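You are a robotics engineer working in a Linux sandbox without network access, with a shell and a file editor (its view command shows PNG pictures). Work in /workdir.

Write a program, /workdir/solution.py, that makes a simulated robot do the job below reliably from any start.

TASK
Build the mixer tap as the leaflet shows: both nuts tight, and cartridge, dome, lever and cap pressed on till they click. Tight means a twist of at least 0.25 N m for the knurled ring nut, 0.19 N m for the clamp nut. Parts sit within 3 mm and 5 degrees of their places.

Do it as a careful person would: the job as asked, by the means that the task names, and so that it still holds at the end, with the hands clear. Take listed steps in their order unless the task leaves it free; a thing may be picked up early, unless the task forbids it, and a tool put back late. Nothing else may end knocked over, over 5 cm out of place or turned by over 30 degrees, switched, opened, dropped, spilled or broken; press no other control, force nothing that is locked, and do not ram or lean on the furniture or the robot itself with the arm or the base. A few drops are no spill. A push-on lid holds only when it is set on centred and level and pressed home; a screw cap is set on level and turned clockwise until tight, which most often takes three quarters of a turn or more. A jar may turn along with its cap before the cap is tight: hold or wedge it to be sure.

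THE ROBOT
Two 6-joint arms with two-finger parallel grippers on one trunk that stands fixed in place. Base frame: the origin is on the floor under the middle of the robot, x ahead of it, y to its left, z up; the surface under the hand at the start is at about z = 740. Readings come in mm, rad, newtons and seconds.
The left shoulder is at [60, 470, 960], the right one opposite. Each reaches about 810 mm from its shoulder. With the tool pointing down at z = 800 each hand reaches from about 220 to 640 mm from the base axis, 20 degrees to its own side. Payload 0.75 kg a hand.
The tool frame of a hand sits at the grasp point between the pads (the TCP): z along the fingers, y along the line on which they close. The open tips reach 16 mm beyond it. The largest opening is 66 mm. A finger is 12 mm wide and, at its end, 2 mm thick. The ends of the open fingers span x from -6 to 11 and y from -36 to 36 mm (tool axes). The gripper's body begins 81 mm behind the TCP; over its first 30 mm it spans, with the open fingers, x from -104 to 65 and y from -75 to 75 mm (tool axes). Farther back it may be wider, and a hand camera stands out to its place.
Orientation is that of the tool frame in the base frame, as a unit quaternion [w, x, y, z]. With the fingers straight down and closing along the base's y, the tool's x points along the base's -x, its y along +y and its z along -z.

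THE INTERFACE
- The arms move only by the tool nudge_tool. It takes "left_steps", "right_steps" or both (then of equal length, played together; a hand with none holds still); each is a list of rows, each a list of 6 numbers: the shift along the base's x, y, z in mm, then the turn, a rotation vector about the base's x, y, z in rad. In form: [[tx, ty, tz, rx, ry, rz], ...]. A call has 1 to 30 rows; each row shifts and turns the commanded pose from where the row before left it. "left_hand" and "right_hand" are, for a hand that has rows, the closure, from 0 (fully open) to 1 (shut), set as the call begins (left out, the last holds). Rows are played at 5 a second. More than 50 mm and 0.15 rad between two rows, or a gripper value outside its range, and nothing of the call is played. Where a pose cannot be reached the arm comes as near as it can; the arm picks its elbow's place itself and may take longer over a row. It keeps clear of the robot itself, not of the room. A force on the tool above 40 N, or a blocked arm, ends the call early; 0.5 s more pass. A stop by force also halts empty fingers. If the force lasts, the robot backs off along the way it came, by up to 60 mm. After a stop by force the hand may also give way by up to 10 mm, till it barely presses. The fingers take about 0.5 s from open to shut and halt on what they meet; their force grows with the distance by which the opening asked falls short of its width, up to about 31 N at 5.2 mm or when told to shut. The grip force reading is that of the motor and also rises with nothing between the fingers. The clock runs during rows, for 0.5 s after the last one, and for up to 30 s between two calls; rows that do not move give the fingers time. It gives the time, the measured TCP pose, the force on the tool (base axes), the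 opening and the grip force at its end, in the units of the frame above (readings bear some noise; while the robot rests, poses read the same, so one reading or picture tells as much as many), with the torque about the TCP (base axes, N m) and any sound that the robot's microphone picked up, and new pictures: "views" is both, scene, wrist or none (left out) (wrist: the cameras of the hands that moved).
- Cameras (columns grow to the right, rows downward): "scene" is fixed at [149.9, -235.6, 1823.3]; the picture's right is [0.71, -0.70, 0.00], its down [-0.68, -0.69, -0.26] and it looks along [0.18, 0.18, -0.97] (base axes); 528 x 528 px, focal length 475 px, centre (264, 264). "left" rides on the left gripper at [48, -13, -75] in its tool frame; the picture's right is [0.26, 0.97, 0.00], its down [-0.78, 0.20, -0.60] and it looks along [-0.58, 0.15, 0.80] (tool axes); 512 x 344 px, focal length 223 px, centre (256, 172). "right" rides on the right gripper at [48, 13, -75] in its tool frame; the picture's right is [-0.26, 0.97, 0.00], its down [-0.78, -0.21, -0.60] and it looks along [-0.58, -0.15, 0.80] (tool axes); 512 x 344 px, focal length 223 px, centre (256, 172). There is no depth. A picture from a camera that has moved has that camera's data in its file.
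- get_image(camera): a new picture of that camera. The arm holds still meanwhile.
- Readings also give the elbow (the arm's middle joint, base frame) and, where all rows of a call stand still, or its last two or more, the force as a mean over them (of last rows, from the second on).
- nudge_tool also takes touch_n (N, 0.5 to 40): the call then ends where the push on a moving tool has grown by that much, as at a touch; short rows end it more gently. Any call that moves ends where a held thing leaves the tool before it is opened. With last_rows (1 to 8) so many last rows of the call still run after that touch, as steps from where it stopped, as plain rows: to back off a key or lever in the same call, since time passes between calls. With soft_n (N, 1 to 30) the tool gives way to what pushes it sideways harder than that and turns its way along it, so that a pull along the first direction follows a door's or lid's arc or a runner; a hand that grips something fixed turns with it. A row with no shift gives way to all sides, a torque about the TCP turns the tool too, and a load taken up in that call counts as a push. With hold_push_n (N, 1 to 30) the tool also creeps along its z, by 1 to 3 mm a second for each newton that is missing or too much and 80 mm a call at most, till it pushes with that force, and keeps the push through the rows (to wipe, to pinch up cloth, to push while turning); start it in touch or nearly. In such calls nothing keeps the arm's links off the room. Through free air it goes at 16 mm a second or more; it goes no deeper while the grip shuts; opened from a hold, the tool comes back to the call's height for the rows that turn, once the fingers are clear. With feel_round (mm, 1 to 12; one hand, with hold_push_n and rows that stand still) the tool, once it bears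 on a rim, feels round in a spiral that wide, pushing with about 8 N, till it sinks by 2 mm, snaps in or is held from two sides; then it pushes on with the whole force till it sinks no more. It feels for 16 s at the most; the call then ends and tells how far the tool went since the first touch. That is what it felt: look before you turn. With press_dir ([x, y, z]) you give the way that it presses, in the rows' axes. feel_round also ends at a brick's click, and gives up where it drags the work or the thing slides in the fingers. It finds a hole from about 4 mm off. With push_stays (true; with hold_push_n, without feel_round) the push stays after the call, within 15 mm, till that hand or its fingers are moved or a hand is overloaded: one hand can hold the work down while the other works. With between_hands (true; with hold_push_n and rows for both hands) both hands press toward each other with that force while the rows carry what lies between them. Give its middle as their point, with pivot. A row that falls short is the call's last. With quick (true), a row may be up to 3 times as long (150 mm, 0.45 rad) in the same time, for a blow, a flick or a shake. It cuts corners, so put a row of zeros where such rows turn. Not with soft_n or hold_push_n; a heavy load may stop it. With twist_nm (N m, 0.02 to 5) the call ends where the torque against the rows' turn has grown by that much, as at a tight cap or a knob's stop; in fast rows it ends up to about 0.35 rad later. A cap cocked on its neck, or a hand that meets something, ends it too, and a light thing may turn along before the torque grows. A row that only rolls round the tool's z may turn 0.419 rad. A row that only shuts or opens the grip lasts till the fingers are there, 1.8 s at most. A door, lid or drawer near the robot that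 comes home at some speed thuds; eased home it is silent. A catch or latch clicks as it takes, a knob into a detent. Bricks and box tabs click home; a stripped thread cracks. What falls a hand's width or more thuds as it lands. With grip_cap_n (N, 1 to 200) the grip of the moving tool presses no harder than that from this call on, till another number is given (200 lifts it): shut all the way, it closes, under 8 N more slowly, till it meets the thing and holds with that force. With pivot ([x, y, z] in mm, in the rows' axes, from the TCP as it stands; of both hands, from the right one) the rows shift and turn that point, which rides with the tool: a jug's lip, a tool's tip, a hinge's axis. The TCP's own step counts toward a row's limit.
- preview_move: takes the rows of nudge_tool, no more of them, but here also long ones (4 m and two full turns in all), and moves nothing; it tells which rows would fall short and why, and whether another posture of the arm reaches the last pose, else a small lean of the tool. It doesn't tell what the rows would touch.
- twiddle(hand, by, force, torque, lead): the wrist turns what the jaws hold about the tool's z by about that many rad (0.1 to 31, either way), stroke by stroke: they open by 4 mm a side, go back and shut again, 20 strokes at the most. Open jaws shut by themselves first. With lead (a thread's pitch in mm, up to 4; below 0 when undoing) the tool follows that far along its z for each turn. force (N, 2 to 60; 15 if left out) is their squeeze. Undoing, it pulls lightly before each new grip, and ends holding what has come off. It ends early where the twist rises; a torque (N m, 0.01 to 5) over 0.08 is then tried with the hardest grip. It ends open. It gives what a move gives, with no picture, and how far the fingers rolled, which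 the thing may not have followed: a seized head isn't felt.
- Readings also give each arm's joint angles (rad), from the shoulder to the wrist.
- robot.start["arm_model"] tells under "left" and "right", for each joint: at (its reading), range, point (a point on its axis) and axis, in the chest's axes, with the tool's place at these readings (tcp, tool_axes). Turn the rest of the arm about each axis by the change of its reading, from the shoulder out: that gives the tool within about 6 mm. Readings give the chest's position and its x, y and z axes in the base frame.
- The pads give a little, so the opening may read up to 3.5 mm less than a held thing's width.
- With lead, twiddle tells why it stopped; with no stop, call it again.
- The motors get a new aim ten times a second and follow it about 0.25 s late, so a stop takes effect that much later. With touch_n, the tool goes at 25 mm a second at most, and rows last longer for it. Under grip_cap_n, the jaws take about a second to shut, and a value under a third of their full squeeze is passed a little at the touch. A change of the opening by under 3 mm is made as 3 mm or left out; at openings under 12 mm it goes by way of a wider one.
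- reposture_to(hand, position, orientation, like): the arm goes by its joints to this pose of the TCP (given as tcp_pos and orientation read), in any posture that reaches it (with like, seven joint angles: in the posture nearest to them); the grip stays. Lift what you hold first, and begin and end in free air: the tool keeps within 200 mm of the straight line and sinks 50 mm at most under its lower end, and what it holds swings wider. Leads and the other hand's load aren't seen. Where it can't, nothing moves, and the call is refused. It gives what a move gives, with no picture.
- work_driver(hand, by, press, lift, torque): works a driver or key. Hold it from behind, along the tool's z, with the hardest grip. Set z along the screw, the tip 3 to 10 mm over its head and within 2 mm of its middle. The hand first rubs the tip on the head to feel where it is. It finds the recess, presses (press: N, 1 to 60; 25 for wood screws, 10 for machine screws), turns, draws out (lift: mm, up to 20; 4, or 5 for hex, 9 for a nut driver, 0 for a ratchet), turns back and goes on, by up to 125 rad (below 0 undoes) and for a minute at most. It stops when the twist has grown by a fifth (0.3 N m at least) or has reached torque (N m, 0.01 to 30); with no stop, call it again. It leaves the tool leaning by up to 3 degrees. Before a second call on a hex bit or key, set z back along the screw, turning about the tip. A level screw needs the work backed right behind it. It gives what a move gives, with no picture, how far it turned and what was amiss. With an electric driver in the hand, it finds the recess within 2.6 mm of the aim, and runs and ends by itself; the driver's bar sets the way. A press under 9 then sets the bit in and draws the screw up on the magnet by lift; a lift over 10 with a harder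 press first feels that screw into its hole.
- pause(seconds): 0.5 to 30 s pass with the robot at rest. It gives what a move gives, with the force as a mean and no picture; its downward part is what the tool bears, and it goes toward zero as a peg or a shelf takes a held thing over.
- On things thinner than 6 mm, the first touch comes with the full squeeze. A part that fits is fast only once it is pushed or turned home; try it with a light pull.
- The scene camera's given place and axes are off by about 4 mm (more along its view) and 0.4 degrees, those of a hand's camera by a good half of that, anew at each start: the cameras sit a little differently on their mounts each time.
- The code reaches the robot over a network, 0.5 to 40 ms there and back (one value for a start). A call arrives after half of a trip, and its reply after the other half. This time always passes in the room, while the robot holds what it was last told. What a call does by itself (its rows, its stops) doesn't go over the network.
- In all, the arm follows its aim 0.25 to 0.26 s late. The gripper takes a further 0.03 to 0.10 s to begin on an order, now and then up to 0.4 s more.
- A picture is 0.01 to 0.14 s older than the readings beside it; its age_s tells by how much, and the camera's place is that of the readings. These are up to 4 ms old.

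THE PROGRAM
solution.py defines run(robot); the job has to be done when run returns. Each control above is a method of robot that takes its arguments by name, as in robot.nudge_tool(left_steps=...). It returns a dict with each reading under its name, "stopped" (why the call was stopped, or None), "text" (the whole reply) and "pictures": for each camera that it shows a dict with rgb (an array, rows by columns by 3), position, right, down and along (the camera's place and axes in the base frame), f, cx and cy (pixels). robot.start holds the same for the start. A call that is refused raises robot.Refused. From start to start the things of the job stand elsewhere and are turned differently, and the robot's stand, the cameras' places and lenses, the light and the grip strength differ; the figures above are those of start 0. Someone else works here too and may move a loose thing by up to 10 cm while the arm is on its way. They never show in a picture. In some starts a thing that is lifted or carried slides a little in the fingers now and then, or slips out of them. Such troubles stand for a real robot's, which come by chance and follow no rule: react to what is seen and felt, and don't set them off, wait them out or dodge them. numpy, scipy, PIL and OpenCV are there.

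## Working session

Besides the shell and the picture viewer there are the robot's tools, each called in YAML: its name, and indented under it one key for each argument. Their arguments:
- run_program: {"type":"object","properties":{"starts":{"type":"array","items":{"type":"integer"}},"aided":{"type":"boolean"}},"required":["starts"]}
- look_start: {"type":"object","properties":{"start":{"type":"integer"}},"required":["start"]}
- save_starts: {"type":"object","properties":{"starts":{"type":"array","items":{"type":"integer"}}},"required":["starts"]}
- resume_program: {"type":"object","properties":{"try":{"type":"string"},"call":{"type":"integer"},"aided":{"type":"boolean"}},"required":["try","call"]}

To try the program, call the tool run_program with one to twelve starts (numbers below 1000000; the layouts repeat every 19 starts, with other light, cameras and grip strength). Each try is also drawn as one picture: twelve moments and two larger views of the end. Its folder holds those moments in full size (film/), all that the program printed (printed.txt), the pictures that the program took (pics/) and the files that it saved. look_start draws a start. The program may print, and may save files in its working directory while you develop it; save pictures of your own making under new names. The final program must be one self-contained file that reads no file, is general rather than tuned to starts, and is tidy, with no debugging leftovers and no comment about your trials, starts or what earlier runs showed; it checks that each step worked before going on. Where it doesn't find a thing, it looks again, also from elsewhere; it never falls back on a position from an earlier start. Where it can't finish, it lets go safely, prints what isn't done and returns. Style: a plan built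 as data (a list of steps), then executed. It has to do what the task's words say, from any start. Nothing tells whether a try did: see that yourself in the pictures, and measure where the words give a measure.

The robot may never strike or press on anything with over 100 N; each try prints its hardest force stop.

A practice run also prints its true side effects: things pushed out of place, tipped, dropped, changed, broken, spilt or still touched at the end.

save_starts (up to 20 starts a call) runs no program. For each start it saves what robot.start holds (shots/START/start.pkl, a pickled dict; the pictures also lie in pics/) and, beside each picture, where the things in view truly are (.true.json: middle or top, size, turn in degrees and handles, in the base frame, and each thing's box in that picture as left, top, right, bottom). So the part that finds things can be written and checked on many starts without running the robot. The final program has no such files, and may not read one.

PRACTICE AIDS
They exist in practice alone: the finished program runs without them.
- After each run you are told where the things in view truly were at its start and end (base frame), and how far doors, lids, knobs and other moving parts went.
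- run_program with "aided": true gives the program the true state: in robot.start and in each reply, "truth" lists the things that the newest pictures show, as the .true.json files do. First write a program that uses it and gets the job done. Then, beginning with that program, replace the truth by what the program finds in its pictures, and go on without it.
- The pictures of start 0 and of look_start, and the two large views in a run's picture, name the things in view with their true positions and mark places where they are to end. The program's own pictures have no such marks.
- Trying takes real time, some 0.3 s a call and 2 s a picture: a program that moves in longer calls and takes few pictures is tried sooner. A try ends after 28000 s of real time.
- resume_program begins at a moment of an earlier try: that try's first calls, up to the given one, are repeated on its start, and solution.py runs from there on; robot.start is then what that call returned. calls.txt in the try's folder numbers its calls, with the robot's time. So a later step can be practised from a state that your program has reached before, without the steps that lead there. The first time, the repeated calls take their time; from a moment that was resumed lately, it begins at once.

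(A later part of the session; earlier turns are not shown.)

```bash
cd /workdir; cat src/i_find.py src/j_grasp.py
```

```text
# ---------------------------------------------------------------- finding things

PALE, BLACK, WHITE, SCARLET, YELLOW, AZURE, BARE, EVERY = range(8)
COLOURS = {"base seal": BLACK, "cap": BLACK, "slide ring": WHITE, "limiter ring": SCARLET, "clamp nut": YELLOW, "cartridge": AZURE}
LEAFLET_FOOT = np.array([(0, y, 0) for y in np.linspace(-210, 210, 40)])
LEAFLET_SLOPE = 2.1     # the steepest that it stands


def find_board(pictures):
    """Tries the board's outline all over the table."""
    shifts, options = grid(np.arange(-200, 201, 8), np.arange(-280, 281, 10), [0]), []
    for yaw in range(-30, 31, 3):
        board, scores = Thing("board", BOARD, Pose([430, 0, BOARD_Z], about(Z, yaw))), 0
        for picture in pictures:
            points, _, normals, _, weights, rows = (values[::5] for values in picture.expect(board))
            rise = picture.rise(2.0, picture.project(points + shifts[:, None]), normals, BOARD.wires[rows, 12:15])
            scores = scores + np.clip(rise * 16, 0, 1) @ weights
        options.append((scores.max(), board.pose.shifted(shifts[scores.argmax()])))
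    board.pose = max(options, key=lambda option: option[0])[1]
    return board, fit(board, pictures, ON_A_SURFACE, (8, 5, 3, 2))


def tones(colours):
    """Redness, blueness and lightness."""
    red, green, blue = np.moveaxis(np.log(colours + 4), -1, 0)
    return np.stack([red - green, blue - green, green], -1)


def board_tone(pictures, board):
    points = board.pose(grid(steps(-95, 95, 10), steps(-330, 330, 10), [0]))
    return np.median(np.concatenate([tones(p.sample(p.project(points)))[p.shows(p.project(points))] for p in pictures]), 0)


class Haze:
    """For each point in the space over the table: the share of the pictures that show each colour there."""

    LAYER, LAYERS = 6.0, 15

    def __init__(self, pictures, ground):
        self.ground, (rows, columns) = ground, Relief.SIZE
        votes = np.zeros((2, self.LAYERS, rows, columns, 4), np.float32)
        for picture in pictures:
            red, blue, light = np.moveaxis(tones(picture.image) - picture.board_tone, -1, 0)
            grey = (red > 0.075) & (red < 0.32) & (blue > -0.4)
            masks = np.stack([(red > 0.075) & (red < 0.6) & (blue > -0.7), grey & (light < 0.2), grey & (light > 0.65), red > 0.7,
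                              (blue < -0.7) & (red < 0.7), blue > 0.15, (red < 0.075) & (abs(blue + 0.1) < 0.25), red < 9], -1)
            rays = unit(np.c_[grid(*map(np.arange, red.shape))[:, ::-1] - picture.centre, np.full(red.size, picture.f)])
            weight = np.clip(-rays @ picture.camera.R[2] - 0.45, 0, 1).reshape(red.shape) * widened(picture.free, -12)
            masks = masks * np.float32(weight[..., None] * (250 / (picture.camera.p[2] - TABLE_Z)) ** 2)
            halves = [np.ascontiguousarray(half) for half in np.split(masks, 2, -1)]
            lens = np.array([[picture.f, 0, picture.centre[0]], [0, picture.f, picture.centre[1]], Z]) @ picture.camera.R.T
            for layer in range(self.LAYERS):
                first = ground.board([*LOW + Relief.CELL / 2, TABLE_Z - BOARD_Z + layer * self.LAYER]) - picture.camera.p
                plane = lens @ np.c_[ground.board.R[:, 1::-1] * Relief.CELL, first]
                ahead = np.uint8(plane[2, 0] * np.arange(columns) + plane[2, 1] * np.arange(rows)[:, None] > -plane[2, 2])
                for total, half in zip(votes, halves):
                    seen = cv2.warpPerspective(half, plane, (columns, rows), flags=cv2.WARP_INVERSE_MAP | cv2.INTER_NEAREST)
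                    cv2.add(total[layer], seen, total[layer], ahead)
        votes = np.moveaxis(votes, -1, 1).reshape(8, self.LAYERS, rows, columns)
        self.shares = votes[:EVERY] / (votes[EVERY] + 0.01)
        self.shares[PALE] *= TABLE_Z + self.LAYER * np.arange(self.LAYERS)[:, None, None] > ground.heights - 2

    def voxels(self, points):
        layers = np.clip(np.rint((points[..., 2] - TABLE_Z) / self.LAYER), 0, self.LAYERS - 1).astype(np.int32)
        return layers * np.int32(Relief.SIZE.prod()) + self.ground.cells(points)

    def contrast(self, colour, points, ways, across=((-2.5, 4),)):
        """How much more of a colour there is inside an outline than outside."""
        inside, outside = (sum(self.shares[colour].take(self.voxels(points + k * ways)) for k in side) for side in zip(*across))
        return (inside - outside).mean(-1) / len(across)

    def rate(self, colour, shape, wires, poses):
        origins, axes = np.array([pose.p for pose in poses]), np.array([pose.R.T for pose in poses])
        points, ways, _ = outline(wires, axes[:, :, 2] * 400 + shape.centre)
        return self.contrast(colour, points @ axes + origins[:, None], ways @ axes, ((-1.5, 2), (-3.5, 5)))

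    def scan(self, colour, points, ways, places):
        """The mean contrast of an outline about the origin, when it is put at each of the places."""
        origin, shares = self.ground.board([1, 1, TABLE_Z - BOARD_Z]), self.shares[colour]
        inside, outside = (self.voxels(origin + points + k * ways) - self.voxels(origin) for k in (-2.5, 4))
        voxels = self.voxels(places)[:, None]
        return (shares.take(voxels + inside, mode="clip") - shares.take(voxels + outside, mode="clip")).mean(1)


def find_leaflet(haze):
    """The leaflet's foot, a pale straight edge behind the board. Returns the heights of the leaflet."""
    ground, options = haze.ground, []
    places = ground.board(grid(steps(105, 250, 3), steps(-200, 200, 8), [TABLE_Z - BOARD_Z]))
    ends = np.array([(x, y, 1.7 * x) for x in (5, 10, 15, 20) for y in (-210, 210)])
    points, ways = np.r_[LEAFLET_FOOT, ends], np.r_[LEAFLET_FOOT * 0 - X, unit(ends * Y)] * 1.5
    for yaw in np.arange(-24, 24.1, 1.5):
        R = ground.board.R @ about(Z, yaw)
        scores = haze.contrast(PALE, points @ R.T + places[:, None], ways @ R.T)
        options.append((scores.max(), Pose(places[scores.argmax()], R)))
    score, foot = max(options, key=lambda option: option[0])
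    local = foot.inv(ground.places)
    return np.float32(TABLE_Z + np.clip(local[..., 0] * LEAFLET_SLOPE, 0, 280) * (abs(local[..., 1]) < 220) * (score > 0.15))


def find_table(haze):
    """Which cells lie over the table, near enough to the board."""
    bare = widened(widened(np.uint8(haze.shares[BARE, 1] > 0.7), -10), 10)
    hull = cv2.convexHull(max(cv2.findContours(bare, cv2.RETR_EXTERNAL, cv2.CHAIN_APPROX_SIMPLE)[0], key=cv2.contourArea))
    return widened(cv2.fillConvexPoly(np.zeros_like(bare), hull, 1), -8) * (abs(haze.ground.board.inv(haze.ground.places)[..., 1]) < 430)


def skyline(shape, axes, colour, count=48):
    """The numbers of some wires that show from above and border on the colour."""
    eye = axes.T @ Z * 400 + shape.centre
    points, ways, shown = outline(shape.wires, eye)
    beside = Shape.beside(shape.wires, points, ways)
    shown &= (colour == PALE) | np.all(shape.wires[:, 12:15] == shape.wires[0, 12:15], 1)
    rows = np.flatnonzero(shown & ~shape.hides(beside, eye) & (shape.depth(beside + 3.5 * ways) < 0))
    lengths = np.cumsum(shape.wires[rows, 17])
    return rows[np.searchsorted(lengths, np.linspace(0, lengths[-1], count, endpoint=False))]


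def guesses(name, haze, free):
    """For each stance of a part the poses, at rest, in which it fits the haze best. `free` marks the cells to try."""
    shape, colour, ground = SHAPES[name], COLOURS.get(name, PALE), haze.ground
    hazy = widened((haze.shares[colour, :11].max(0) > 0.5) * free, min(shape.radius, 28))
    places = ground.places[::2, ::2][(hazy * free)[::2, ::2] > 0]
    for stance, rest in stances(name).items():
        if stance == "on its other side" and name not in POINTED or stance == "upside down" and name in EITHER_WAY_UP:
            continue
        wires, spins = shape.wires[skyline(shape, rest.R, colour)], name in POINTED or "side" in stance
        points, ways, _ = outline(wires, rest.R[2] * 400 + shape.centre)
        turns = np.array([about(Z, yaw) for yaw in np.arange(0, 360, min(15, 700 / shape.radius) if spins else 360)])
        scores = np.array([haze.scan(colour, rest(points) @ R.T, ways @ (R @ rest.R).T, places) for R in turns])
        which, where = np.unravel_index(np.argsort(-scores, None)[:200 if spins else 2000], scores.shape)
        if not len(where):
            return
        poses = come_to_rest(shape, places[where], turns[which] @ rest.R, ground)
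        scores = haze.rate(colour, shape, wires, poses)
        marks = np.array([pose([shape.centre, shape.centre + 45 * Z] + [-shape.radius * X] * (name in POINTED)) for pose in poses])
        for _ in range(2 + (stance == "upright") * (1 + 2 * (colour == PALE))):
            best = scores.argmax()
            if scores[best] > 0.06:
                yield poses[best]
            scores[norm(marks - marks[best]).max(1) < max(12, shape.radius / 3)] = 0


def best_views(thing, pictures, count):
    """The pictures that show most of a thing's outline."""
    points = thing.pose(thing.shape.wires[::6, :3])
    merits = [(p.shows(p.project(points)) / norm(points - p.camera.p)).sum() for p in pictures]
    return [pictures[k] for k in np.argsort(merits)[::-1][:count] if merits[k] > 0]


def sharpness(shape, poses, pictures, blur=1.3):
    """For each of many poses of a shape, how well the pictures show its outline there."""
    wires = shape.wires[::1 + len(shape.wires) // 90]
    origins, axes = np.array([pose.p for pose in poses])[:, None], np.array([pose.R.T for pose in poses])
    found, sought = 0, 1
    for picture in pictures:
        eyes = np.array([pose.inv(picture.camera.p) for pose in poses])
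        points, ways, shown = outline(wires, eyes)
        middle = len(poses) // 2
        shown &= ~shape.hides(Shape.beside(wires, points[middle], ways[middle]), eyes[middle])
        pixels = picture.project(points @ axes + origins)
        normals = unit(picture.project((points + ways * 0.1) @ axes + origins) - pixels)
        rise, weights = np.maximum(picture.rise(blur, pixels, normals, wires[:, 12:15]), 0), shown * picture.shows(pixels) * wires[:, 17]
        found, sought = found + (rise / (rise + 0.1 / blur) * weights).sum(1), sought + weights.sum(1)
    return found / sought


def polish(thing, pictures, ground):
    """Slides and turns a part, at rest, to where its outline is sharpest."""
    shape = thing.shape
    for stride in (8, 8, 4) * (thing.name in POINTED) + (3, 3, 1.5):
        spins = thing.name in POINTED or abs(thing.pose.z[2]) < 0.3
        near = grid([-stride, 0, stride], [-stride, 0, stride], [-stride, 0, stride] if spins else [0])
        axes = [about(Z, k * 50 / shape.radius) @ thing.pose.R for k in near[:, 2]]
        poses = come_to_rest(shape, thing.centre + near, axes, ground, (8, 8, 4, 2, 1))
        thing.pose = poses[sharpness(shape, poses, pictures).argmax()]


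def lies_flat(thing):
    return any(abs(angle(thing.pose.z, Z) - angle(rest.z, Z)) < 1.5 for rest in stances(thing.name).values())


def examine(thing, pictures, ground, others=()):
    """Fits a part that lies at rest. Returns the share of its outline that is seen, and how much outline that is."""
    polish(thing, pictures, ground)
    if lies_flat(thing):
        share = fit(thing, pictures, (3, 3, 0.2, 0.1, 0.1, 5), (3, 2, 2), others)
    else:
        share = fit(thing, pictures, (3, 3, 2, 6, 6, 6), (5, 4, 3, 2, 2), others)
    return share - 0.05 * (not lies_flat(thing)), sum(p.expect(thing, others)[4].sum() for p in pictures)


def fit_in_hand(thing, picture, soft, others):
    """Fits a part between the fingers, where it may have slid or pivoted. Returns the share of its outline that is seen."""
    axes, held = np.kron(np.eye(2), picture.tool.R), picture.tool.inv @ thing.pose
    prior = axes @ stiffness((2, 1, 2, 5, 4, 2) if soft else (2, 0.4, 2, 0.7, 3, 2)) @ axes.T
    share = fit(thing, [picture], prior, (9, 6, 4, 3, 2), others)
    if share < 0.65:
        poses = [picture.tool @ held.turned(about(Y, pitch), Z * 12).shifted([x, 0, z])
                 for pitch, x, z in grid(range(-36, 37, 6), steps(-8, 8, 2.1), steps(-4, 8, 2.1))]
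        for k in np.argsort(-sharpness(thing.shape, poses, [picture], 2.5))[:4]:
            other = Thing(thing.name, thing.shape, poses[k])
            better = fit(other, [picture], prior, (6, 4, 3, 2), others)
            if better > share + 0.12:
                thing.pose, share = other.pose, better
    return share


def clash(a, b):
    near = norm(a.centre - b.centre) < a.shape.radius + b.shape.radius
    if not near:
        return False
    points = b.pose.inv(a.pose(a.shape.surface(4)))
    return norm(a.centre - b.centre) < 20 or (b.shape.depth(points) > 0).mean() > 0.04


def find_parts(names, pictures, haze, free, known):
    """Returns those of the named parts that are found in the free cells, clear of the known things."""
    found = []
    for family in (COLOURS, POINTED, names, names):
        missing = [name for name in dict.fromkeys(names)
                   if name in family and names.count(name) > sum(thing.name == name for thing in found)]
        taken = Relief(haze.ground.board).plus(known[1:] + found, 4).heights > TABLE_Z
        taken = cv2.drawContours(np.uint8(taken), cv2.findContours(np.uint8(taken), cv2.RETR_EXTERNAL, cv2.CHAIN_APPROX_SIMPLE)[0], -1, 1, -1)
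        haze.shares[:BARE] *= free * (1 - taken)
        options = []
        for name in missing:
            for pose in guesses(name, haze, free * (1 - taken)):
                thing = Thing(name, SHAPES[name], pose)
                if not any(clash(thing, other) for other in known[1:] + found):
                    options.append((*examine(thing, best_views(thing, pictures, 5), haze.ground, known[:2]), thing))
        OPTIONS.extend(options)
        for share, amount, thing in sorted(options, key=lambda option: (0.3 - option[0]) * option[1] ** 0.4):
            wanted = names.count(thing.name) > sum(other.name == thing.name for other in found)
            if share > 0.3 and wanted and not any(clash(thing, other) for other in known[1:] + found):
                found.append(thing)
    return found


# ---------------------------------------------------------------- ways to hold the parts

TIP = 16.0          # the finger tips lie this far beyond the TCP
HOUSING = [Block((-24, -77, -110), (24, 77, -74)), Block((-36, -32, -200), (32, 32, -100)), Block((-106, -27, -152), (-30, 27, -106)),
           Block((22, -27, -95), (59, 27, -70)), Block((22, -27, -95), (66, 27, -80))]
FINGER = np.array([(-75, -28, 24, 28), (-45, -28, 24, 28), (-28, -20, 14, 25), (-15, -14, 12, 14), (0, -8, 10, 6),
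                   (TIP, -6, 6, 3)])      # z, least and greatest x, thickness


def facing(yaw, lean=0.0):
    """The tool's axes when its camera looks toward the bearing `yaw`, and its fingers lean that way."""
    return about(Z, yaw) @ about(Y, -lean) @ DOWN


@functools.cache
def gripper(opening):
    """Points on the gripper, in the tool frame, and how far each should stay above things."""
    levels = np.r_[np.arange(TIP, -30, -5.0), np.arange(-35, -75, -10.0)]
    low, high, thick = (np.interp(levels, FINGER[:, 0], FINGER[:, k]) for k in (1, 2, 3))
    fingers = [np.c_[x, side * (opening / 2 + y), levels]
               for side in (1, -1) for x in (low, (low + high) / 2, high) for y in (0 * thick, thick)]
    points = np.concatenate(fingers + [block.surface(16) for block in HOUSING])
    return np.float32(points), np.float32(np.interp(points[:, 2], [-60, -10, 5], [5, 2, -1]))


@dataclass(eq=False)
class Pinch:
    """A round stretch of a part, from height `low` to `high` along an axis, that the fingers can close on."""
    width: float        # as the opening reads when it is held
    low: float
    high: float
    beyond: float       # how far the tips go past the middle of their touch
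    spins: tuple = tuple(range(0, 360, 15))
    leans: tuple = tuple(range(-175, 181, 5))
    axis: Pose = Pose()
    aside: float = 0.0  # for a ring's wall: its distance from the axis

    @property
    def opening(self):
        return min(66, round(self.width + (14 if self.aside else 20)))

    def tool(self, spin, lean):
        R = facing(spin, lean)
        room = -self.beyond * R[2, 2] + math.copysign(6 * R[2, 0], -R[2, 2])
        height = np.clip((self.low if R[2, 2] <= 0 else self.high) + room, self.low, self.high)
        return self.axis @ Pose(Z * height + R @ [0, self.aside, self.beyond - TIP], R)


# The first pinch of a part is the one with which it goes on the tap.
PINCHES = {
    "base seal": [Pinch(4.5, 0.3, 4.5, 3.5, leans=tuple(range(-40, 41, 5)), aside=25.5)],
    "base ring": [Pinch(57, 1.5, 9, 5)],
    "slide ring": [Pinch(53.5, 0.8, 6.2, 4)],
    "spout": [Pinch(55, 43.5, 54, 6, spins=(45, 60, 75, 90, 105, 120, 135, 225, 240, 255, 270, 285, 300, 315),
                    leans=tuple(range(-35, 36, 5))),
              Pinch(21, 33, 33, 10, tuple(range(0, 360, 5)), (-90, 90), Pose(PIPE[0], swing(Z, PIPE[1] - PIPE[0])))],
    "ring nut": [Pinch(54.5, 2.5, 10.5, 6)],
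    "cartridge": [Pinch(22.5, 40, 49, 6, leans=tuple(range(-35, 36, 5))), Pinch(33, 20, 34, 10)],
    "clamp nut": [Pinch(47.5, 6, 18, 10)],
    "limiter ring": [Pinch(30.5, 1, 7.2, 4)],
    "dome": [Pinch(54.5, 8, 22, 10)],
    "lever": [Pinch(43, 4, 17, 10)],
    "cap": [Pinch(22.6, 1.2, 8.5, 4)],
}


@dataclass(eq=False)
class Grasp:
    pinch: Pinch
    lean: int
    tool: Pose      # in the part's frame
    kind: tuple     # grasps of one kind differ only by a turn of a round part about its axis


@functools.cache
def grasps(name):
    """A part's grasps, by their kind."""
    found, shape = {}, SHAPES[name]
    for number, pinch in enumerate(PINCHES[name]):
        points = gripper(pinch.opening)[0]
        points = np.r_[points, points[points[:, 2] > 0] - Z * 12]
        for spin, lean in itertools.product(pinch.spins, pinch.leans):
            tool = pinch.tool(spin, lean)
            if name not in POINTED or shape.depth(tool(points)).max() < -1.5:
                kind = number, lean, spin * (name in POINTED)
                found.setdefault(kind, []).append(Grasp(pinch, lean, tool, kind))
    return found


def slant(pose):
    """How far a tool is from pointing straight down (degrees)."""
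    return math.degrees(math.acos(np.clip(-pose.R[2, 2], -1, 1)))


def backed(tool, distance):
    return tool.shifted(-tool.z * distance)


def clears(relief, tool, opening):
    points, margins = gripper(opening)
    points = tool(points)
    return (relief.at(points) + margins - points[:, 2]).max() < 0


@functools.cache
def set_down_grasps(name, stance):
    """The grasps with which a part can be set down on a flat top, in a stance."""
    rest, usable = stances(name)[stance], []
    for grasp in itertools.chain(*grasps(name).values()):
        tool, (points, margins) = rest @ grasp.tool, gripper(grasp.pinch.opening)
        level = abs(tool.R[2, 1]) < (0.8 if name in POINTED else 0.05)
        if level and slant(tool) < 56 and (tool(points)[:, 2] - margins).min() > 0:
            usable.append(grasp)
    return usable
```

```bash
cd /workdir; cat src/k_bench.py
```

```text
# ---------------------------------------------------------------- the bench: what is where, and moving over it

# Views of the whole workplace by the left arm (the right arm's are mirrored): aim on the board, bearing, lean.
SURVEY = ((0, 170, 0, -10), (130, 190, 35, 0), (0, 320, 40, -10), (-30, 290, 90, -10), (120, 250, -10, 0), (-130, 290, 0, -25),
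          (0, 200, -90, -10), (-120, 90, -60, -20), (-170, 0, -85, -10), (25, 0, -45, 0), (-60, -100, -70, 10))


@dataclass(eq=False)
class Load:
    thing: Thing
    grasp: Grasp
    pose: Pose      # of the part, in the tool frame


class Bench:
    def __init__(self, robot):
        self.robot = robot
        self.arms = [Arm(robot, hand) for hand in HANDS]
        self.arms[0].fellow, self.arms[1].fellow = self.arms[::-1]
        self.board = self.body = None       # the body's shape grows with each part that is fitted
        self.loose, self.last_seen = [], {}

    @property
    def known(self):
        return [self.board, self.body] + self.loose

    @property
    def ground(self):
        return self.bare.plus([Thing("body", SHAPES["body"], self.body.pose)])

    def relief(self, without=None, margin=4):
        return self.fixed.plus([thing for thing in self.known[1:] if thing is not without], margin)

    # ---- moving

    def park(self, arm):
        rest = Pose([250, math.copysign(450, arm.linkage.shoulder[1]), 1050], DOWN)
        if arm.pose.gap(rest)[0] > 40:
            if self.board is None:
                arm.go(arm.sweep(rest))
            else:
                self.travel(arm, rest, park=False)

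    def travel(self, arm, goal, park=True):
        """Takes the tool to a pose in the open, by the lowest way that clears everything."""
        if park:
            self.park(arm.fellow)
        start, points = arm.pose, gripper(round(arm.opening))[0][::2]
        relief = self.relief(arm.load and arm.load.thing, 14)
        if arm.load:
            points = np.r_[points, arm.load.pose(arm.load.thing.shape.surface(8))]
        for height in min(start.p[2], goal.p[2]) + np.arange(0, 331, 11):
            ends = [arm.drawn_in(pose.shifted(Z * max(0, height - pose.p[2]))) for pose in (start, goal)]
            path = arm.sweep(ends[1], arm.calibration.angles(ends[0]))
            on_the_way = (arm.calibration.true(arm.linkage.chain(q)[2]) for q in steps(arm.calibration.angles(ends[0]), path[-1], 0.04))
            if all(relief.lift(pose(points)) < -14 for pose in on_the_way):
                break
        up, down = (arm.line(b, 22, a) * int(a.gap(b)[0] > 3) for a, b in ((start, ends[0]), (ends[1], goal)))
        arm.go(up + up[-1:] + path + path[-1:] + down)

    # ---- looking

    def view(self, arm, aim, yaw, lean=-10, height=260):
        """A picture of a place, from above. Returns none if the arm cannot get there."""
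        relief = self.relief(margin=20)
        for lean, lift in itertools.product(range(lean, 45, 5), (0, 40)):
            R = facing(yaw, lean)
            ray = R @ about(Y, -20) @ Z
            tool = Pose(aim + ray * (height + lift) / ray[2] - R @ [48, 0, -75], R)
            if arm.reaches(tool, 15) and relief.lift(tool(gripper(66)[0])) < -22:
                self.travel(arm, tool)
                return [arm.look()]
        return []

    def look_over(self, arm):
        side = np.sign(arm.linkage.shoulder[1])
        return sum((self.view(arm, self.board.pose([x, y * side, 0]), yaw * side, lean) for x, y, yaw, lean in SURVEY), [])

    def look_round(self, place, views=((-50, -10), (0, 5), (50, -10), (0, -20))):
        arm, aim = min(self.arms, key=lambda arm: norm(place - arm.linkage.shoulder)), np.r_[place[:2], BOARD_Z]
        return sum((self.view(arm, aim, arm.azimuth(aim) + turn_by, lean) for turn_by, lean in views), [])

    def find_board(self):
        """Finds the board from the scene camera. Till more is known, keeps well clear of all on it and behind it."""
        for arm in self.arms:
            self.park(arm)
        board, share = find_board([Picture(self.robot.get_image(camera="scene")["pictures"]["scene"])])
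        if share < 0.3:
            raise Trouble("the board is not in sight")
        self.board, self.body = board, Thing("body", SHAPES["body"], board.pose @ Pose([25, 0, 0]))
        self.bare = bare_ground(board.pose)
        behind = board.pose.inv(self.bare.places)[..., 0] - 135
        self.fixed = Relief(board.pose, np.float32(np.clip(TABLE_Z + behind * LEAFLET_SLOPE, 885, 1020)))

    def survey(self, names):
        """Looks over everything with both hands' cameras, calibrates the arms on the board, and finds the parts."""
        pictures = []
        for arm in self.arms:
            views, things = self.look_over(arm), [self.board, self.body]
            rough_calibration(arm.calibration, views, things)
            calibrate(arm.calibration, views, things, [], (16, 12, 8, 6))
            share = calibrate(arm.calibration, views, things[:1], things[1:], (4, 3, 2, 2))
            NOTE("calibrated", arm.hand, len(views), share, np.degrees(arm.calibration.values[:6]), arm.calibration.values[6:9], self.body.pose.p)
            if share < 0.45:
                arm.calibration.values[:] = 0
                raise Trouble(f"the {arm.hand} camera's pictures do not fit the board")
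            arm.tone = board_tone(views, self.board)
            for picture in views:
                picture.board_tone = arm.tone
                picture.mask_fingers(picture.tool, arm.opening)
            pictures += views
        haze = Haze(pictures, self.ground)
        leaflet, table = find_leaflet(haze), find_table(haze)
        self.table = table * (widened(leaflet, 3) < TABLE_Z + 1)
        self.loose = find_parts(names, pictures, haze, self.table * (haze.ground.heights < 800), self.known[:2])
        parts = Relief(self.board.pose).plus(self.loose, 14).heights > TABLE_Z
        clutter = (haze.shares[BARE, :6].max(0) < 0.3) & ~parts & (widened(self.bare.heights, 8) < BOARD_Z)
        clutter = widened(widened(np.uint8(clutter), -4), 8) * 21 + (1 - table) * 2
        beyond = abs(self.board.pose.inv(self.bare.places)[..., 1]) > HIGH[1] - 4
        self.fixed = Relief(self.board.pose, np.float32(np.max(
            [self.bare.heights, widened(leaflet, 6), TABLE_Z + clutter + 60 * beyond], axis=0)))
        NOTE("found", survey=(self, pictures, haze))

    def lose(self, thing, place):
        self.loose.remove(thing)
        self.last_seen[thing.name] = place

    def search(self, name):
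        """Looks for a part again: about the place where it was, then everywhere."""
        near = self.last_seen.pop(name, None)
        for everywhere in (False, True)[near is None:]:
            pictures = sum((self.look_over(arm) for arm in self.arms), []) if everywhere else self.look_round(near)
            if pictures:
                haze = Haze(pictures, self.ground)
                free = self.table * (haze.ground.heights < 800)
                if not everywhere:
                    free = free * (norm((self.bare.places - near)[..., :2]) < 190)
                found = find_parts([name], pictures, haze, free, self.known)
                self.loose += found
                NOTE("searched", name, everywhere, [(t.centre, angle(t.pose.z, Z)) for t in found], survey=(self, pictures, haze))
                if found:
                    return found[0]
        raise Trouble(f"the {name} is not in sight")

    def see_again(self, thing, picture):
        """Corrects a loose part's pose from a close picture. Returns whether it is still about there."""
        seen = Thing(thing.name, thing.shape, thing.pose)
        spread = (3, 3, 0.1, 0.05, 0.05, 3) if lies_flat(thing) else (2, 2, 1, 1.5, 1.5, 2)
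        share = fit(seen, [picture], spread, (9, 6, 4, 3, 2), [other for other in self.known if other is not thing])
        NOTE("see", thing.name, share, seen.pose.p - thing.pose.p, np.degrees(turn_of(seen.pose.R @ thing.pose.R.T)), pic=(picture, [seen]))
        if share > 0.27:
            thing.pose = seen.pose
        else:
            self.lose(thing, thing.centre)
        return share > 0.27

    def see_body(self, picture, load=None):
        """Corrects the tap's pose. Returns by how much."""
        seen = Thing("body", self.body.shape, self.body.pose)
        share = fit(seen, [picture], (4, 4, 0.01, 0.001, 0.001, 3), (7, 4, 3, 2), [load.thing] if load else [])
        NOTE("body", share, seen.pose.p - self.body.pose.p, bearing(seen.pose.R[:, 0]), pic=(picture, [seen]))
        if share < 0.25:
            raise Trouble("the tap is not where it was")
        shift, self.body.pose = seen.pose.gap(self.body.pose)[0], seen.pose
        return shift

    @staticmethod
    def holds(arm):
        width = arm.load.grasp.pinch.width
        return abs(arm.opening - width) < min(3.5, width * 0.6)

    def see_load(self, arm, picture):
        """Checks that the part is still in the hand, and sees how it sits there."""
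        load = arm.load
        if not self.holds(arm):
            raise Trouble(f"the {load.thing.name} has slipped out of the {arm.hand} hand")
        load.thing.pose = picture.tool @ load.pose
        seen = Thing(load.thing.name, load.thing.shape, load.thing.pose)
        share = fit_in_hand(seen, picture, load.grasp.pinch.aside > 0, [self.body])
        NOTE("load", seen.name, arm.opening, share, (picture.tool.inv @ seen.pose).p - load.pose.p, np.degrees(turn_of(seen.pose.R @ load.thing.pose.R.T)) @ picture.tool.R, pic=(picture, [seen]))
        if share > 0.35:
            load.thing.pose, load.pose = seen.pose, picture.tool.inv @ seen.pose

    # ---- picking up and setting down

    @staticmethod
    def picks(arm, thing, relief, kinds, spare=8):
        """The grasps of these kinds with which an arm can take a part where it lies, each with its cost."""
        if norm(thing.centre - arm.linkage.shoulder) > 830:
            return
        for grasp in (grasp for kind in kinds for grasp in grasps(thing.name)[kind]):
            if thing.pose.R[2] @ grasp.tool.z > -0.55:
                continue
            tool, opening = thing.pose @ grasp.tool, grasp.pinch.opening
            if (arm.spare(tool) > spare and all(clears(relief, backed(tool, back), opening) for back in (0, 20, 42))
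                    and clears(relief, backed(tool, 42), 66) and arm.reaches(tool) and arm.reaches(backed(tool, 42), 4)):
                cramped = sum(not clears(relief, tool.shifted(5 * way), opening) for way in (X, -X, Y, -Y))
                roll = abs(math.degrees(arm.calibration.angles(tool)[5]))
                yield 0.5 * slant(tool) + 40 * abs(tool.R[2, 1]) + 3 * cramped + max(0, roll - 60) / 15, arm, grasp

    def pick(self, arm, thing, grasp):
        """Takes a part up. Returns False, with the hand empty, if it no longer lies where it did."""
        before, opening = thing.pose, grasp.pinch.opening
        NOTE("pick", arm.hand, thing.name, grasp.kind, thing.centre, "tilt", angle(thing.pose.z, Z), "slant", slant(thing.pose @ grasp.tool))
        arm.open(66)
        self.travel(arm, backed(thing.pose @ grasp.tool, 42))
        if not self.see_again(thing, arm.look()):
            return False
        tool = thing.pose @ grasp.tool
        if thing.pose.gap(before)[0] > 7 or not arm.reaches(tool, 4):
            return False
        arm.open(opening)
        self.approach(arm, tool)
        held, touch = arm.pose.inv @ thing.pose, grasp.tool(Z * TIP)
        NOTE("at", arm.pose.p - tool.p, arm.force)
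        arm.shut()
        if thing.name not in POINTED:
            held = held.turned(swing(held.R @ grasp.tool.R[:, 1], Y), held(touch))
        arm.load = Load(thing, grasp, held.shifted(-Y * held(touch)[1]))
        if not self.holds(arm):
            raise Trouble(f"the fingers closed to {arm.opening:.0f} mm on the {thing.name}")
        arm.move(arm.drawn_in(arm.pose.shifted(Z * 24)), 6)
        return True

    @staticmethod
    def approach(arm, tool):
        tip = Z * TIP
        arm.go(arm.line(backed(tool, 22), 8) + arm.line(backed(tool, 12), 5, backed(tool, 22)))
        arm.settle(backed(tool, 12), 1.0, tip, height=0.15 + slant(tool) / 60)
        arm.move(tool, 4)
        arm.settle(tool, 1.1, tip, 4, height=0.8)

    def set_down(self, arm, rest):
        """Puts the part in the hand down, in the pose `rest`."""
        load = arm.load
        thing, planned = load.thing, rest @ load.grasp.tool
        NOTE("set down", thing.name, rest.p, "tilt", angle(rest.z, Z), "slant", slant(planned))
        self.travel(arm, arm.drawn_in(planned.shifted(Z * 22)))
        self.see_load(arm, arm.look())
        tool = rest @ load.pose.inv
        if not (arm.reaches(tool, 3) and clears(self.relief(thing), tool.shifted(Z * 3), load.grasp.pinch.opening)):
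            tool = planned.shifted(Z * self.ground.lift((planned @ load.pose)(thing.shape.surface(4))))
        arm.move(tool.shifted(Z * 7), 5)
        arm.settle(tool.shifted(Z * 7), 1.5, load.pose.p, 3)
        arm.follow(arm.line(tool.shifted(-Z), 2.5), free=False)
        NOTE("down", (arm.pose @ load.pose).p - rest.p, arm.force)
        self.let_go(arm)
        thing.pose = come_to_rest(thing.shape, [thing.centre], [rest.R], self.ground, ())[0]
        arm.open(66)
        self.see_again(thing, arm.look())

    @staticmethod
    def let_go(arm, clear=None):
        """Opens the fingers without a push on the part, and draws them back, or to the pose `clear`."""
        load, arm.load = arm.load, None
        arm.relax()
        load.thing.pose = arm.pose @ load.pose
        arm.open(load.grasp.pinch.opening)
        goal = clear or arm.drawn_in(backed(arm.pose, 42))
        if arm.follow(arm.line(goal, 8)):
            arm.move(goal, 8)

    def rests(self, name, stance, relief, room):
        """The poses in which a part could be set down with room around it."""
        rest, level = stances(name)[stance], np.maximum(widened(relief.heights, room), widened(self.bare.heights, 6))
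        level[(level > widened(self.bare.heights, -6)) | (level > BOARD_Z)] = np.nan
        places = self.bare.places[::6, ::6][np.isfinite(level[::6, ::6])]
        for yaw in range(0, 360, 360 if stance == "upright" and name not in POINTED else 15):
            turned = Pose(R=self.board.pose.R @ about(Z, yaw)) @ rest
            under = level.take(relief.cells(turned(SHAPES[name].surface(12)) + places[:, None]))
            for place in places[np.all(under == places[:, 2:], axis=1)]:
                yield turned.shifted(place)

    def plan_shift(self, thing, picks, stance, relief, good):
        """The cheapest way to set a part down in a stance, at a place that is `good`, after one of the picks: arm, grasp, pose."""
        best = {(arm, grasp.kind): (cost, grasp) for cost, arm, grasp in sorted(picks, key=lambda pick: -pick[0])}
        ways = [(arm, variant, *best[arm, variant.kind]) for arm in self.arms for variant in set_down_grasps(thing.name, stance)
                if (arm, variant.kind) in best]
        inside = cv2.distanceTransform(np.uint8(self.table), cv2.DIST_L2, 3) * Relief.CELL
        for room in (20, 8) if ways else ():
            rests = list(self.rests(thing.name, stance, relief, room))
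            if not rests:
                continue
            origins, axes = np.array([rest.p for rest in rests]), np.array([rest.R for rest in rests])
            centres = origins + axes @ thing.shape.centre
            toll = norm(centres - thing.centre) / 60 + np.maximum(0, 55 - inside.take(relief.cells(centres))) / 4
            costs = np.empty((len(ways), len(rests)), np.float32)
            for row, (arm, variant, cost, _) in zip(costs, ways):
                reach = norm(origins + axes @ backed(variant.tool, arm.linkage.hand).p - arm.linkage.shoulder)
                roll = (axes @ variant.tool.R[:, 0] * unit(origins - arm.linkage.shoulder)).sum(1)
                row[:] = (cost + toll + 0.3 * slant(rests[0] @ variant.tool) + 2 * roll
                          + np.where(reach < arm.linkage.upper + arm.linkage.fore - 20, 0, np.inf))
            verdicts = {}
            for index in np.argsort(costs, None)[:min(np.isfinite(costs).sum(), 300000)]:
                (arm, variant, _, grasp), rest = ways[index // len(rests)], rests[index % len(rests)]
                if rest not in verdicts:
                    verdicts[rest] = good(Thing(thing.name, thing.shape, rest))
                if verdicts[rest]:
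                    tool = rest @ variant.tool
                    if all(clears(relief, pose, opening) and arm.reaches(pose)
                           for pose, opening in ((tool, min(66, grasp.pinch.opening + 6)), (backed(tool, 42), 66))):
                        return arm, grasp, tool @ grasp.tool.inv
        return None
```

```bash
cd /workdir; cat src/l_build.py
```

```text
# ---------------------------------------------------------------- building the tap

@dataclass(eq=False)
class Step:
    """One step of the plan. Heights are those of the part's foot over the body's foot (mm)."""
    title: str
    action: object
    part: str = None
    entry: float = 0    # where it first meets the tap
    catch: float = 0    # how far it goes without force
    seat: float = 0     # where it belongs


class Fitter(Bench):
    PITCH = 1.5             # of both nuts' threads (mm)
    TIGHT = 0.55            # the twist that the nuts get (N m)
    HOVER = 18              # how far over the tap a part is brought

    def __init__(self, robot, plan):
        super().__init__(robot)
        self.fittings = [step for step in plan if step.entry]
        self.finished = functools.reduce(lambda tap, step: joined(tap, step.part, step.seat), self.fittings, SHAPES["body"])
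        self.turned = 0

    def seat(self, height):
        return self.body.pose @ Pose(Z * height)

    def fitting(self, name):
        return next(step for step in self.fittings if step.part == name)

    def attach(self, step, thing):
        self.loose.remove(thing)
        self.fittings.remove(step)
        self.body.shape = joined(self.body.shape, step.part, step.seat)

    # ---- getting a part to where it can be taken to the tap

    def look_at_all(self, _):
        self.find_board()
        self.survey([step.part for step in self.fittings])

    def mounts(self, step):
        """For each arm and kind of grasp that suits for putting a part on the tap: the cost, and the best grasp of that kind."""
        options = {}
        for arm, (kind, variants) in itertools.product(self.arms, grasps(step.part).items()):
            for grasp in variants if kind[0] == 0 and abs(kind[1]) <= 35 else ():
                high, low = (self.seat(height) @ grasp.tool for height in (step.entry + self.HOVER, max(step.catch, 50)))
                if arm.spare(high) > 12 and arm.reaches(high) and arm.reaches(low) and clears(self.fixed, low, 66):
                    droop = abs(grasp.tool.R[1, 1]) * abs(SHAPES[step.part].centre[0]) / 3
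                    cost = abs(grasp.lean) + abs(math.degrees(arm.calibration.angles(high)[5])) / 30 + droop
                    if cost < options.get((arm, kind), [np.inf])[0]:
                        options[arm, kind] = cost, grasp
        if not options:
            raise Trouble("the tap is out of reach")
        least = min(cost for cost, _ in options.values())
        return {key: option for key, option in options.items() if option[0] < least + 11}

    def ready(self, thing, relief, mounts, spare=8):
        """The picks, with their whole cost, by which a part can go straight from where it stands onto the tap."""
        if angle(thing.pose.z, Z) < 3 or angle(thing.pose.z, Z) < 15 and lies_flat(thing):
            for (arm, kind), (extra, _) in mounts.items():
                for cost, _, grasp in self.picks(arm, thing, relief, [kind], spare):
                    yield cost + extra, arm, grasp

    def later(self, thing, margin):
        """The relief around a part as it will be when the tap is complete."""
        return self.relief(thing, margin).plus([Thing("tap", self.finished, self.body.pose)], margin)

    def next_shift(self, thing, mounts, around):
        """How to set a part down upright where it is ready to be fitted, or else a stage nearer to that."""
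        name, relief, fitters = thing.name, self.later(thing, 7), {arm for arm, _ in mounts}
        standing, lying = ({grasp.kind for grasp in set_down_grasps(name, stance)} for stance in ("upright", "on its side"))
        aims = [("upright", standing, lambda there: any(self.ready(there, relief, mounts, 18))),
                ("upright", standing, lambda there: any(any(self.picks(arm, there, relief, standing, 18)) for arm in fitters))]
        if name not in POINTED:
            aims.append(("on its side", lying, lambda there: any(any(self.picks(arm, there, relief, standing, 18)) for arm in self.arms)))
        for stance, kinds, good in aims:
            picks = [pick for arm in self.arms for pick in self.picks(arm, thing, around, kinds)]
            shift = self.plan_shift(thing, picks, stance, relief, good)
            if shift:
                return shift
        return None

    def prepare(self, step, around):
        """Shifts a part till it is ready to be fitted, given the relief `around` it. Returns the pick: arm, part, grasp."""
        mounts = self.mounts(step)
        for _ in range(8):
            things = [thing for thing in self.loose if thing.name == step.part] or [self.search(step.part)]
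            picks = [(*pick, thing) for thing in things for pick in self.ready(thing, around(thing, 4), mounts)]
            if picks:
                _, arm, grasp, thing = min(picks, key=lambda pick: pick[0])
                return arm, thing, grasp
            for thing, margin in itertools.product(things, (4, 1)):
                shift = self.next_shift(thing, mounts, self.relief(thing, margin))
                if shift:
                    arm, grasp, rest = shift
                    if self.pick(arm, thing, grasp):
                        self.set_down(arm, rest)
                    break
            else:
                self.lose(thing, thing.centre)
                raise Trouble(f"there is no way to take hold of the {step.part}")
        raise Trouble(f"the {step.part} could not be set ready")

    def stand_up(self, step):
        if any(thing.name == step.part and angle(thing.pose.z, Z) > 10 for thing in self.loose):
            self.prepare(self.fitting(step.part), self.later)

    def make_room(self, step):
        """Moves the parts that the spout would put out of reach."""
        way = Relief(self.board.pose).plus([Thing(step.part, SHAPES[step.part], self.seat(0))], 75)
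        for thing in list(self.loose):
            if thing.name != step.part and way.at(thing.centre) > TABLE_Z:
                self.prepare(self.fitting(thing.name), self.later)

    # ---- putting a part on

    def bring(self, step, tilt=Pose()):
        """Fetches a part and holds it over the tap. Returns the arm, and the tool's pose for each height of the part."""
        for _ in range(4):
            arm, thing, grasp = self.prepare(step, self.relief)
            if self.pick(arm, thing, grasp):
                break
        else:
            raise Trouble(f"the {step.part} could not be picked up")
        load = arm.load
        spin = self.mounts(step)[arm, grasp.kind][1].tool @ grasp.tool.inv

        def at(height):
            return self.seat(height) @ spin @ load.pose.inv

        self.travel(arm, at(step.entry + self.HOVER))
        picture = arm.look()
        self.see_load(arm, picture)
        self.see_body(picture, load)
        if not arm.reaches(at(step.entry + 7), 3):
            raise Trouble(f"the {step.part} sits askew in the fingers")
        arm.move(at(step.entry + 7), 5)
        arm.settle(at(step.entry + 7), 0.7, load.pose.p, height=0.25)
        NOTE("over", arm.hand, slant(arm.pose), where(self, arm))
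        return arm, at

    def height(self, arm):
        """Of the foot of the part in the hand."""
        if not self.holds(arm):
            raise Trouble(f"the {arm.load.thing.name} has slipped out of the {arm.hand} hand")
        return self.body.pose.inv(arm.pose(arm.load.pose.p))[2]

    def bear_down(self, arm, goal, force, tip):
        command = arm.bearing_on(goal, -Z * force, tip)
        arm.send(list(np.linspace(arm.command, command, 4)[1:]) + [command] * 2)

    def lead_down(self, arm, at, goal):
        """Lowers the part in the hand onto the tap; where it catches, bears on it and feels round. Returns the height reached."""
        tip, stuck = arm.load.pose.p, 0
        while self.height(arm) > goal + 2.5 and not arm.clicked:
            before = self.height(arm)
            aim = max(goal - 2, before - 11)
            arm.follow(arm.line(at(aim), 3), free=False)
            NOTE("lower", aim, where(self, arm), arm.force)
            for force, first, last in ((9, 1, 3), (12, 2, 4), (15, 3, 6), (20, 1, 4))[stuck:]:
                if self.height(arm) < max(goal + 2.5, before - 4) or arm.clicked:
                    break
                self.bear_down(arm, at(self.height(arm)), force, tip)
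                if self.height(arm) > before - 4:
                    arm.wiggle(first, last, tip)
                NOTE("wiggle", force, where(self, arm), arm.force)
            if self.height(arm) > max(goal + 2.5, before - 4):
                break
        return self.height(arm)

    def seen_on_tap(self, name, height, picture):
        thing = Thing(name, SHAPES[name], self.seat(height))
        share = fit(thing, [picture], (1, 1, 1, 1, 1, 5), (4, 3, 2), [self.body])
        NOTE("seated?", name, share, self.body.pose.inv(thing.pose.p), pic=(picture, [thing, self.body]))
        return share

    def find_on_tap(self, step, picture):
        """Seeks a round part anywhere along the tap, level or askew. Returns its pose in the body's frame, or None."""
        shape, options = SHAPES[step.part], []
        tilts = [np.eye(3)] + [about(about(Z, yaw) @ X, tilt) for yaw in range(0, 360, 30) for tilt in (14, 28)]
        poses = [self.seat(height) @ Pose(R[:, 2] * [7, 7, 0], R) for height in np.arange(step.seat, step.entry + 9, 2.5) for R in tilts]
        for k in [0, *np.argsort(-sharpness(shape, poses, [picture], 2.0))[:5]]:
            thing = Thing(step.part, shape, poses[k])
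            options.append((fit(thing, [picture], (2, 2, 2, 4, 4, 4) if k else (1, 1, 1, 1, 1, 5), (5, 4, 3, 2), [self.body]), thing))
        share, thing = max(options, key=lambda option: option[0])
        NOTE("on tap?", step.part, share, self.body.pose.inv(thing.pose.p), angle(thing.pose.z, Z), pic=(picture, [thing, self.body]))
        return self.body.pose.inv @ thing.pose if share > 0.5 else None

    def drop_on(self, step):
        """The soft seal is held by its wall, hooked over the tube and let fall; if it hangs, the fingers stroke it down."""
        arm, at = self.bring(step)
        thing, clear = arm.load.thing, at(step.entry + self.HOVER)
        outward = unit((at(0).p - self.body.pose.p) @ np.outer(at(0).R[:, 1], at(0).R[:, 1]))

        def hooked(height):
            return at(height).turned(about(np.cross(outward, Z), 10), at(height)(Z * TIP)).shifted(outward * 1.2)

        arm.move(hooked(step.entry + 13), 4)
        arm.settle(hooked(step.entry + 13), 0.7, arm.load.pose.p, height=0.25)
        arm.follow(arm.line(hooked(step.catch), 2.5), free=False)
        NOTE("hooked", where(self, arm), arm.force, pic=(arm.look(), [self.body]))
        arm.load = None
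        arm.follow(arm.line(hooked(step.catch).shifted(outward * 3), 2), free=False, closure=1 - 11 / 66)
        arm.send([arm.command] * 2)
        arm.follow(arm.line(clear.shifted(outward * 3), 5))
        arm.open(66)
        seen = self.find_on_tap(step, arm.look())
        if seen is None:
            self.lose(thing, self.body.pose.p)
            raise Trouble("the seal has fallen off the tap")
        self.attach(step, thing)

    def slip_on(self, step):
        """Leads a part down as far as the hand can follow, and lets it slide the rest."""
        arm, at = self.bring(step)
        thing, relief = arm.load.thing, self.fixed.plus([self.body])
        goal = next(height for height in np.arange(step.catch, step.entry + 9)
                    if clears(relief, at(height).shifted(Z * 1.5), arm.load.grasp.pinch.opening))
        if self.lead_down(arm, at, goal) > goal + 3:
            raise Trouble(f"the {step.part} does not go on")
        if step.part in POINTED:
            arm.settle(at(goal), 1.0, (0, 0, 0), 3, height=0.1)
        self.let_go(arm, at(step.entry + self.HOVER))
        self.seen_on_tap(step.part, step.seat, arm.look())
        self.attach(step, thing)

    def press_on(self, step):
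        """Leads a part on and presses it till it clicks: through the grip, and failing that with the finger tips."""
        arm, at = self.bring(step)
        thing, arm.clicked = arm.load.thing, False
        if self.lead_down(arm, at, step.catch) > step.catch + 4 and not arm.clicked:
            raise Trouble(f"the {step.part} does not go on")
        for force in range(8, 33, 6):
            if not arm.clicked:
                self.bear_down(arm, at(max(self.height(arm) - 1, step.seat)), force, arm.load.pose.p)
                NOTE("press", force, where(self, arm), arm.force)
        self.let_go(arm, at(step.entry + self.HOVER))
        self.seen_on_tap(step.part, step.seat, arm.look())
        self.attach(step, thing)
        if not arm.clicked:
            raise Trouble(f"the {step.part} did not click")

    # ---- the nuts

    def start_nut(self, step):
        """Sets a nut on its thread and, bearing on it, gives it a first turn."""
        arm, at = self.bring(step)
        thing = arm.load.thing
        if self.lead_down(arm, at, step.catch) > step.catch + 8:
            raise Trouble(f"the {step.part} does not go on")
        turns = self.turns(arm, at(step.catch - 3), range(0, -181, -6))
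        arm.follow([arm.calibration.angles(pose) for pose in turns], free=False, twist_nm=0.35)
        NOTE("started", len(turns) * 6, where(self, arm), arm.force)
        if self.height(arm) > step.catch + 3.5:
            raise Trouble(f"the {step.part} does not reach its thread")
        self.let_go(arm, arm.drawn_in(arm.pose.shifted(Z * (step.entry + self.HOVER - step.catch))))
        self.attach(step, thing)
        self.turned = len(turns) * 6

    def turns(self, arm, tool, degrees):
        """A tool's pose turned about the tap by each of the angles, for as long as the arm can follow."""
        poses = []
        for pose in (tool.turned(about(Z, k), self.body.pose.p) for k in degrees):
            jump = poses and abs(arm.calibration.angles(pose) - arm.calibration.angles(poses[-1])).max() > 1
            if jump or not (arm.reaches(pose, 10) and clears(self.fixed, pose, 66)):
                break
            poses.append(pose)
        return poses

    def stroke(self, step, height):
        """The arm and the tool's poses, 6 degrees apart, for a long clockwise stroke on a nut."""
        pinch, options = PINCHES[step.part][0], []
        for arm, lean in itertools.product(self.arms, range(0, 36, 5)):
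            tool = Pose(self.seat(height + 1.5).p) @ pinch.tool(arm.azimuth(self.body.pose.p), lean)
            poses = self.turns(arm, tool, range(0, 145, 6))[::-1] + self.turns(arm, tool, range(0, -145, -6))[1:]
            options.append((min(len(poses), 19) - lean / 10, arm, poses))
        return max(options, key=lambda option: option[0])[1:]

    def tighten(self, step):
        """Turns a nut stroke by stroke till the wrist, which is springy, lags by the angle of the wanted twist."""
        arm, poses = self.stroke(step, step.catch)
        self.travel(arm, arm.drawn_in(poses[len(poses) // 2].shifted(Z * 50)))
        arm.open(66)
        self.see_body(arm.look())
        expected, poses = (step.catch - step.seat) / self.PITCH * 360, self.stroke(step, step.catch)[1]
        self.approach(arm, poses[len(poses) // 2])
        while self.turned < 2 * expected:
            _, poses = self.stroke(step, max(step.seat, step.catch - self.turned / 360 * self.PITCH))
            now = min(range(len(poses)), key=lambda k: poses[k].gap(arm.pose)[1])
            arm.go([arm.calibration.angles(pose) for pose in poses[now::-2] + poses[:1]])
            arm.settle(poses[0], 0.9, Z * 12, 4)
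            arm.shut()
            if abs(arm.opening - PINCHES[step.part][0].width) > 3.5:
                raise Trouble(f"the fingers closed to {arm.opening:.0f} mm on the {step.part}")
            tight = self.turn_nut(arm, poses)
            arm.relax()
            arm.open(66)
            if tight:
                arm.move(arm.drawn_in(arm.pose.shifted(Z * 50)), 8)
                if self.turned < 0.55 * expected:
                    raise Trouble(f"the {step.part} jams on its thread")
                return
            self.see_body(arm.look())
        raise Trouble(f"the {step.part} does not get tight")

    def turn_nut(self, arm, poses):
        """Turns the nut in the fingers along the poses. Returns whether it has become tight."""
        path, k, careful = [arm.calibration.angles(pose) for pose in poses], 0, 0
        while k < len(path) - 1:
            if careful:
                k, careful = k + 1, careful - 1
                arm.follow(list(np.linspace(path[k - 1], path[k], 3)[1:]) + [path[k]], free=False)
            elif arm.follow(path[k + 1:], free=False, twist_nm=0.25):
                k, careful = max(k, min(range(len(path)), key=lambda k: abs(path[k][5] - arm.q[5]))), 4
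            else:
                k = len(path) - 1
            twist = (arm.command - arm.q - arm.play.lead(arm.q, 1))[5] * Play.STIFFNESS[5] / 1000
            NOTE("turn", self.turned, k * 6, "of", len(path) * 6 - 6, "slant", slant(arm.pose), "twist", twist, arm.reply[arm.hand + "_torque"], arm.force, arm.pose.p - poses[k].p, arm.reply["stopped"])
            if twist > self.TIGHT:
                self.turned += 6 * k
                return True
        self.turned += 6 * k
        return False

    # ---- after a mishap, and at the end

    def recover(self):
        """Frees the hands: puts down what they hold, and draws them back."""
        for arm in self.arms:
            arm.relax()
            if arm.load and self.holds(arm):
                self.put_aside(arm)
                continue
            if arm.load:
                self.lose(arm.load.thing, arm.pose.p)
                arm.load = None
            arm.open(min(66, arm.opening + 12))
            if arm.pose.p[2] < 950:
                arm.follow(arm.line(arm.drawn_in(arm.pose.shifted(Z * 45)), 8))
            arm.open(66)

    def put_aside(self, arm):
        thing = arm.load.thing
        thing.pose = arm.pose @ arm.load.pose
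        for stance in stances(thing.name):
            shift = self.plan_shift(thing, [(0, arm, arm.load.grasp)], stance, self.later(thing, 7), lambda there: True)
            if shift:
                return self.set_down(arm, shift[2])
        raise Trouble(f"there is no room for the {thing.name}")

    def stand_back(self, _):
        for arm in self.arms:
            self.park(arm)


# ---------------------------------------------------------------- the plan

PLAN = [
    Step("find the parts", Fitter.look_at_all),
    Step("stand the cartridge up, so that it cannot roll", Fitter.stand_up, "cartridge"),
    Step("fit the base seal", Fitter.drop_on, "base seal", entry=128, catch=122, seat=14),
    Step("fit the base ring", Fitter.slip_on, "base ring", entry=128, catch=19, seat=19),
    Step("fit the lower slide ring", Fitter.slip_on, "slide ring", entry=128, catch=31, seat=31),
    Step("make room for the spout", Fitter.make_room, "spout"),
    Step("fit the spout", Fitter.slip_on, "spout", entry=128, catch=38, seat=38),
    Step("fit the upper slide ring", Fitter.slip_on, "slide ring", entry=128, catch=94, seat=94),
    Step("start the ring nut", Fitter.start_nut, "ring nut", entry=128, catch=105.5, seat=101),
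    Step("tighten the ring nut", Fitter.tighten, "ring nut", catch=105.5, seat=101),
    Step("press in the cartridge", Fitter.press_on, "cartridge", entry=128, catch=107.5, seat=97.3),
    Step("start the clamp nut", Fitter.start_nut, "clamp nut", entry=166, catch=120.5, seat=116),
    Step("tighten the clamp nut", Fitter.tighten, "clamp nut", catch=120.5, seat=116),
    Step("fit the limiter ring", Fitter.slip_on, "limiter ring", entry=166, catch=137, seat=137),
    Step("press on the dome", Fitter.press_on, "dome", entry=166, catch=115, seat=114),
    Step("press on the lever", Fitter.press_on, "lever", entry=166, catch=153.3, seat=152),
    Step("press on the cap", Fitter.press_on, "cap", entry=179, catch=175, seat=174),
    Step("take the hands away", Fitter.stand_back),
]
ATTEMPTS = 4


def carry_out(fitter, plan):
    for number, step in enumerate(plan):
        NOTE("STEP", step.title, mark=(fitter, PLAN.index(step)))
        for attempt in range(ATTEMPTS):
            try:
                if attempt:
                    fitter.recover()
                step.action(fitter, step)
                break
            except Trouble as trouble:
                print(f"{step.title}: {trouble}")
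                NOTE("TROUBLE", trouble)
        else:
            fitter.recover()
            print("not done:", "; ".join(step.title for step in plan[number:]))
            return
    print("the tap is built")


def run(robot):
    carry_out(Fitter(robot, PLAN), PLAN)
```

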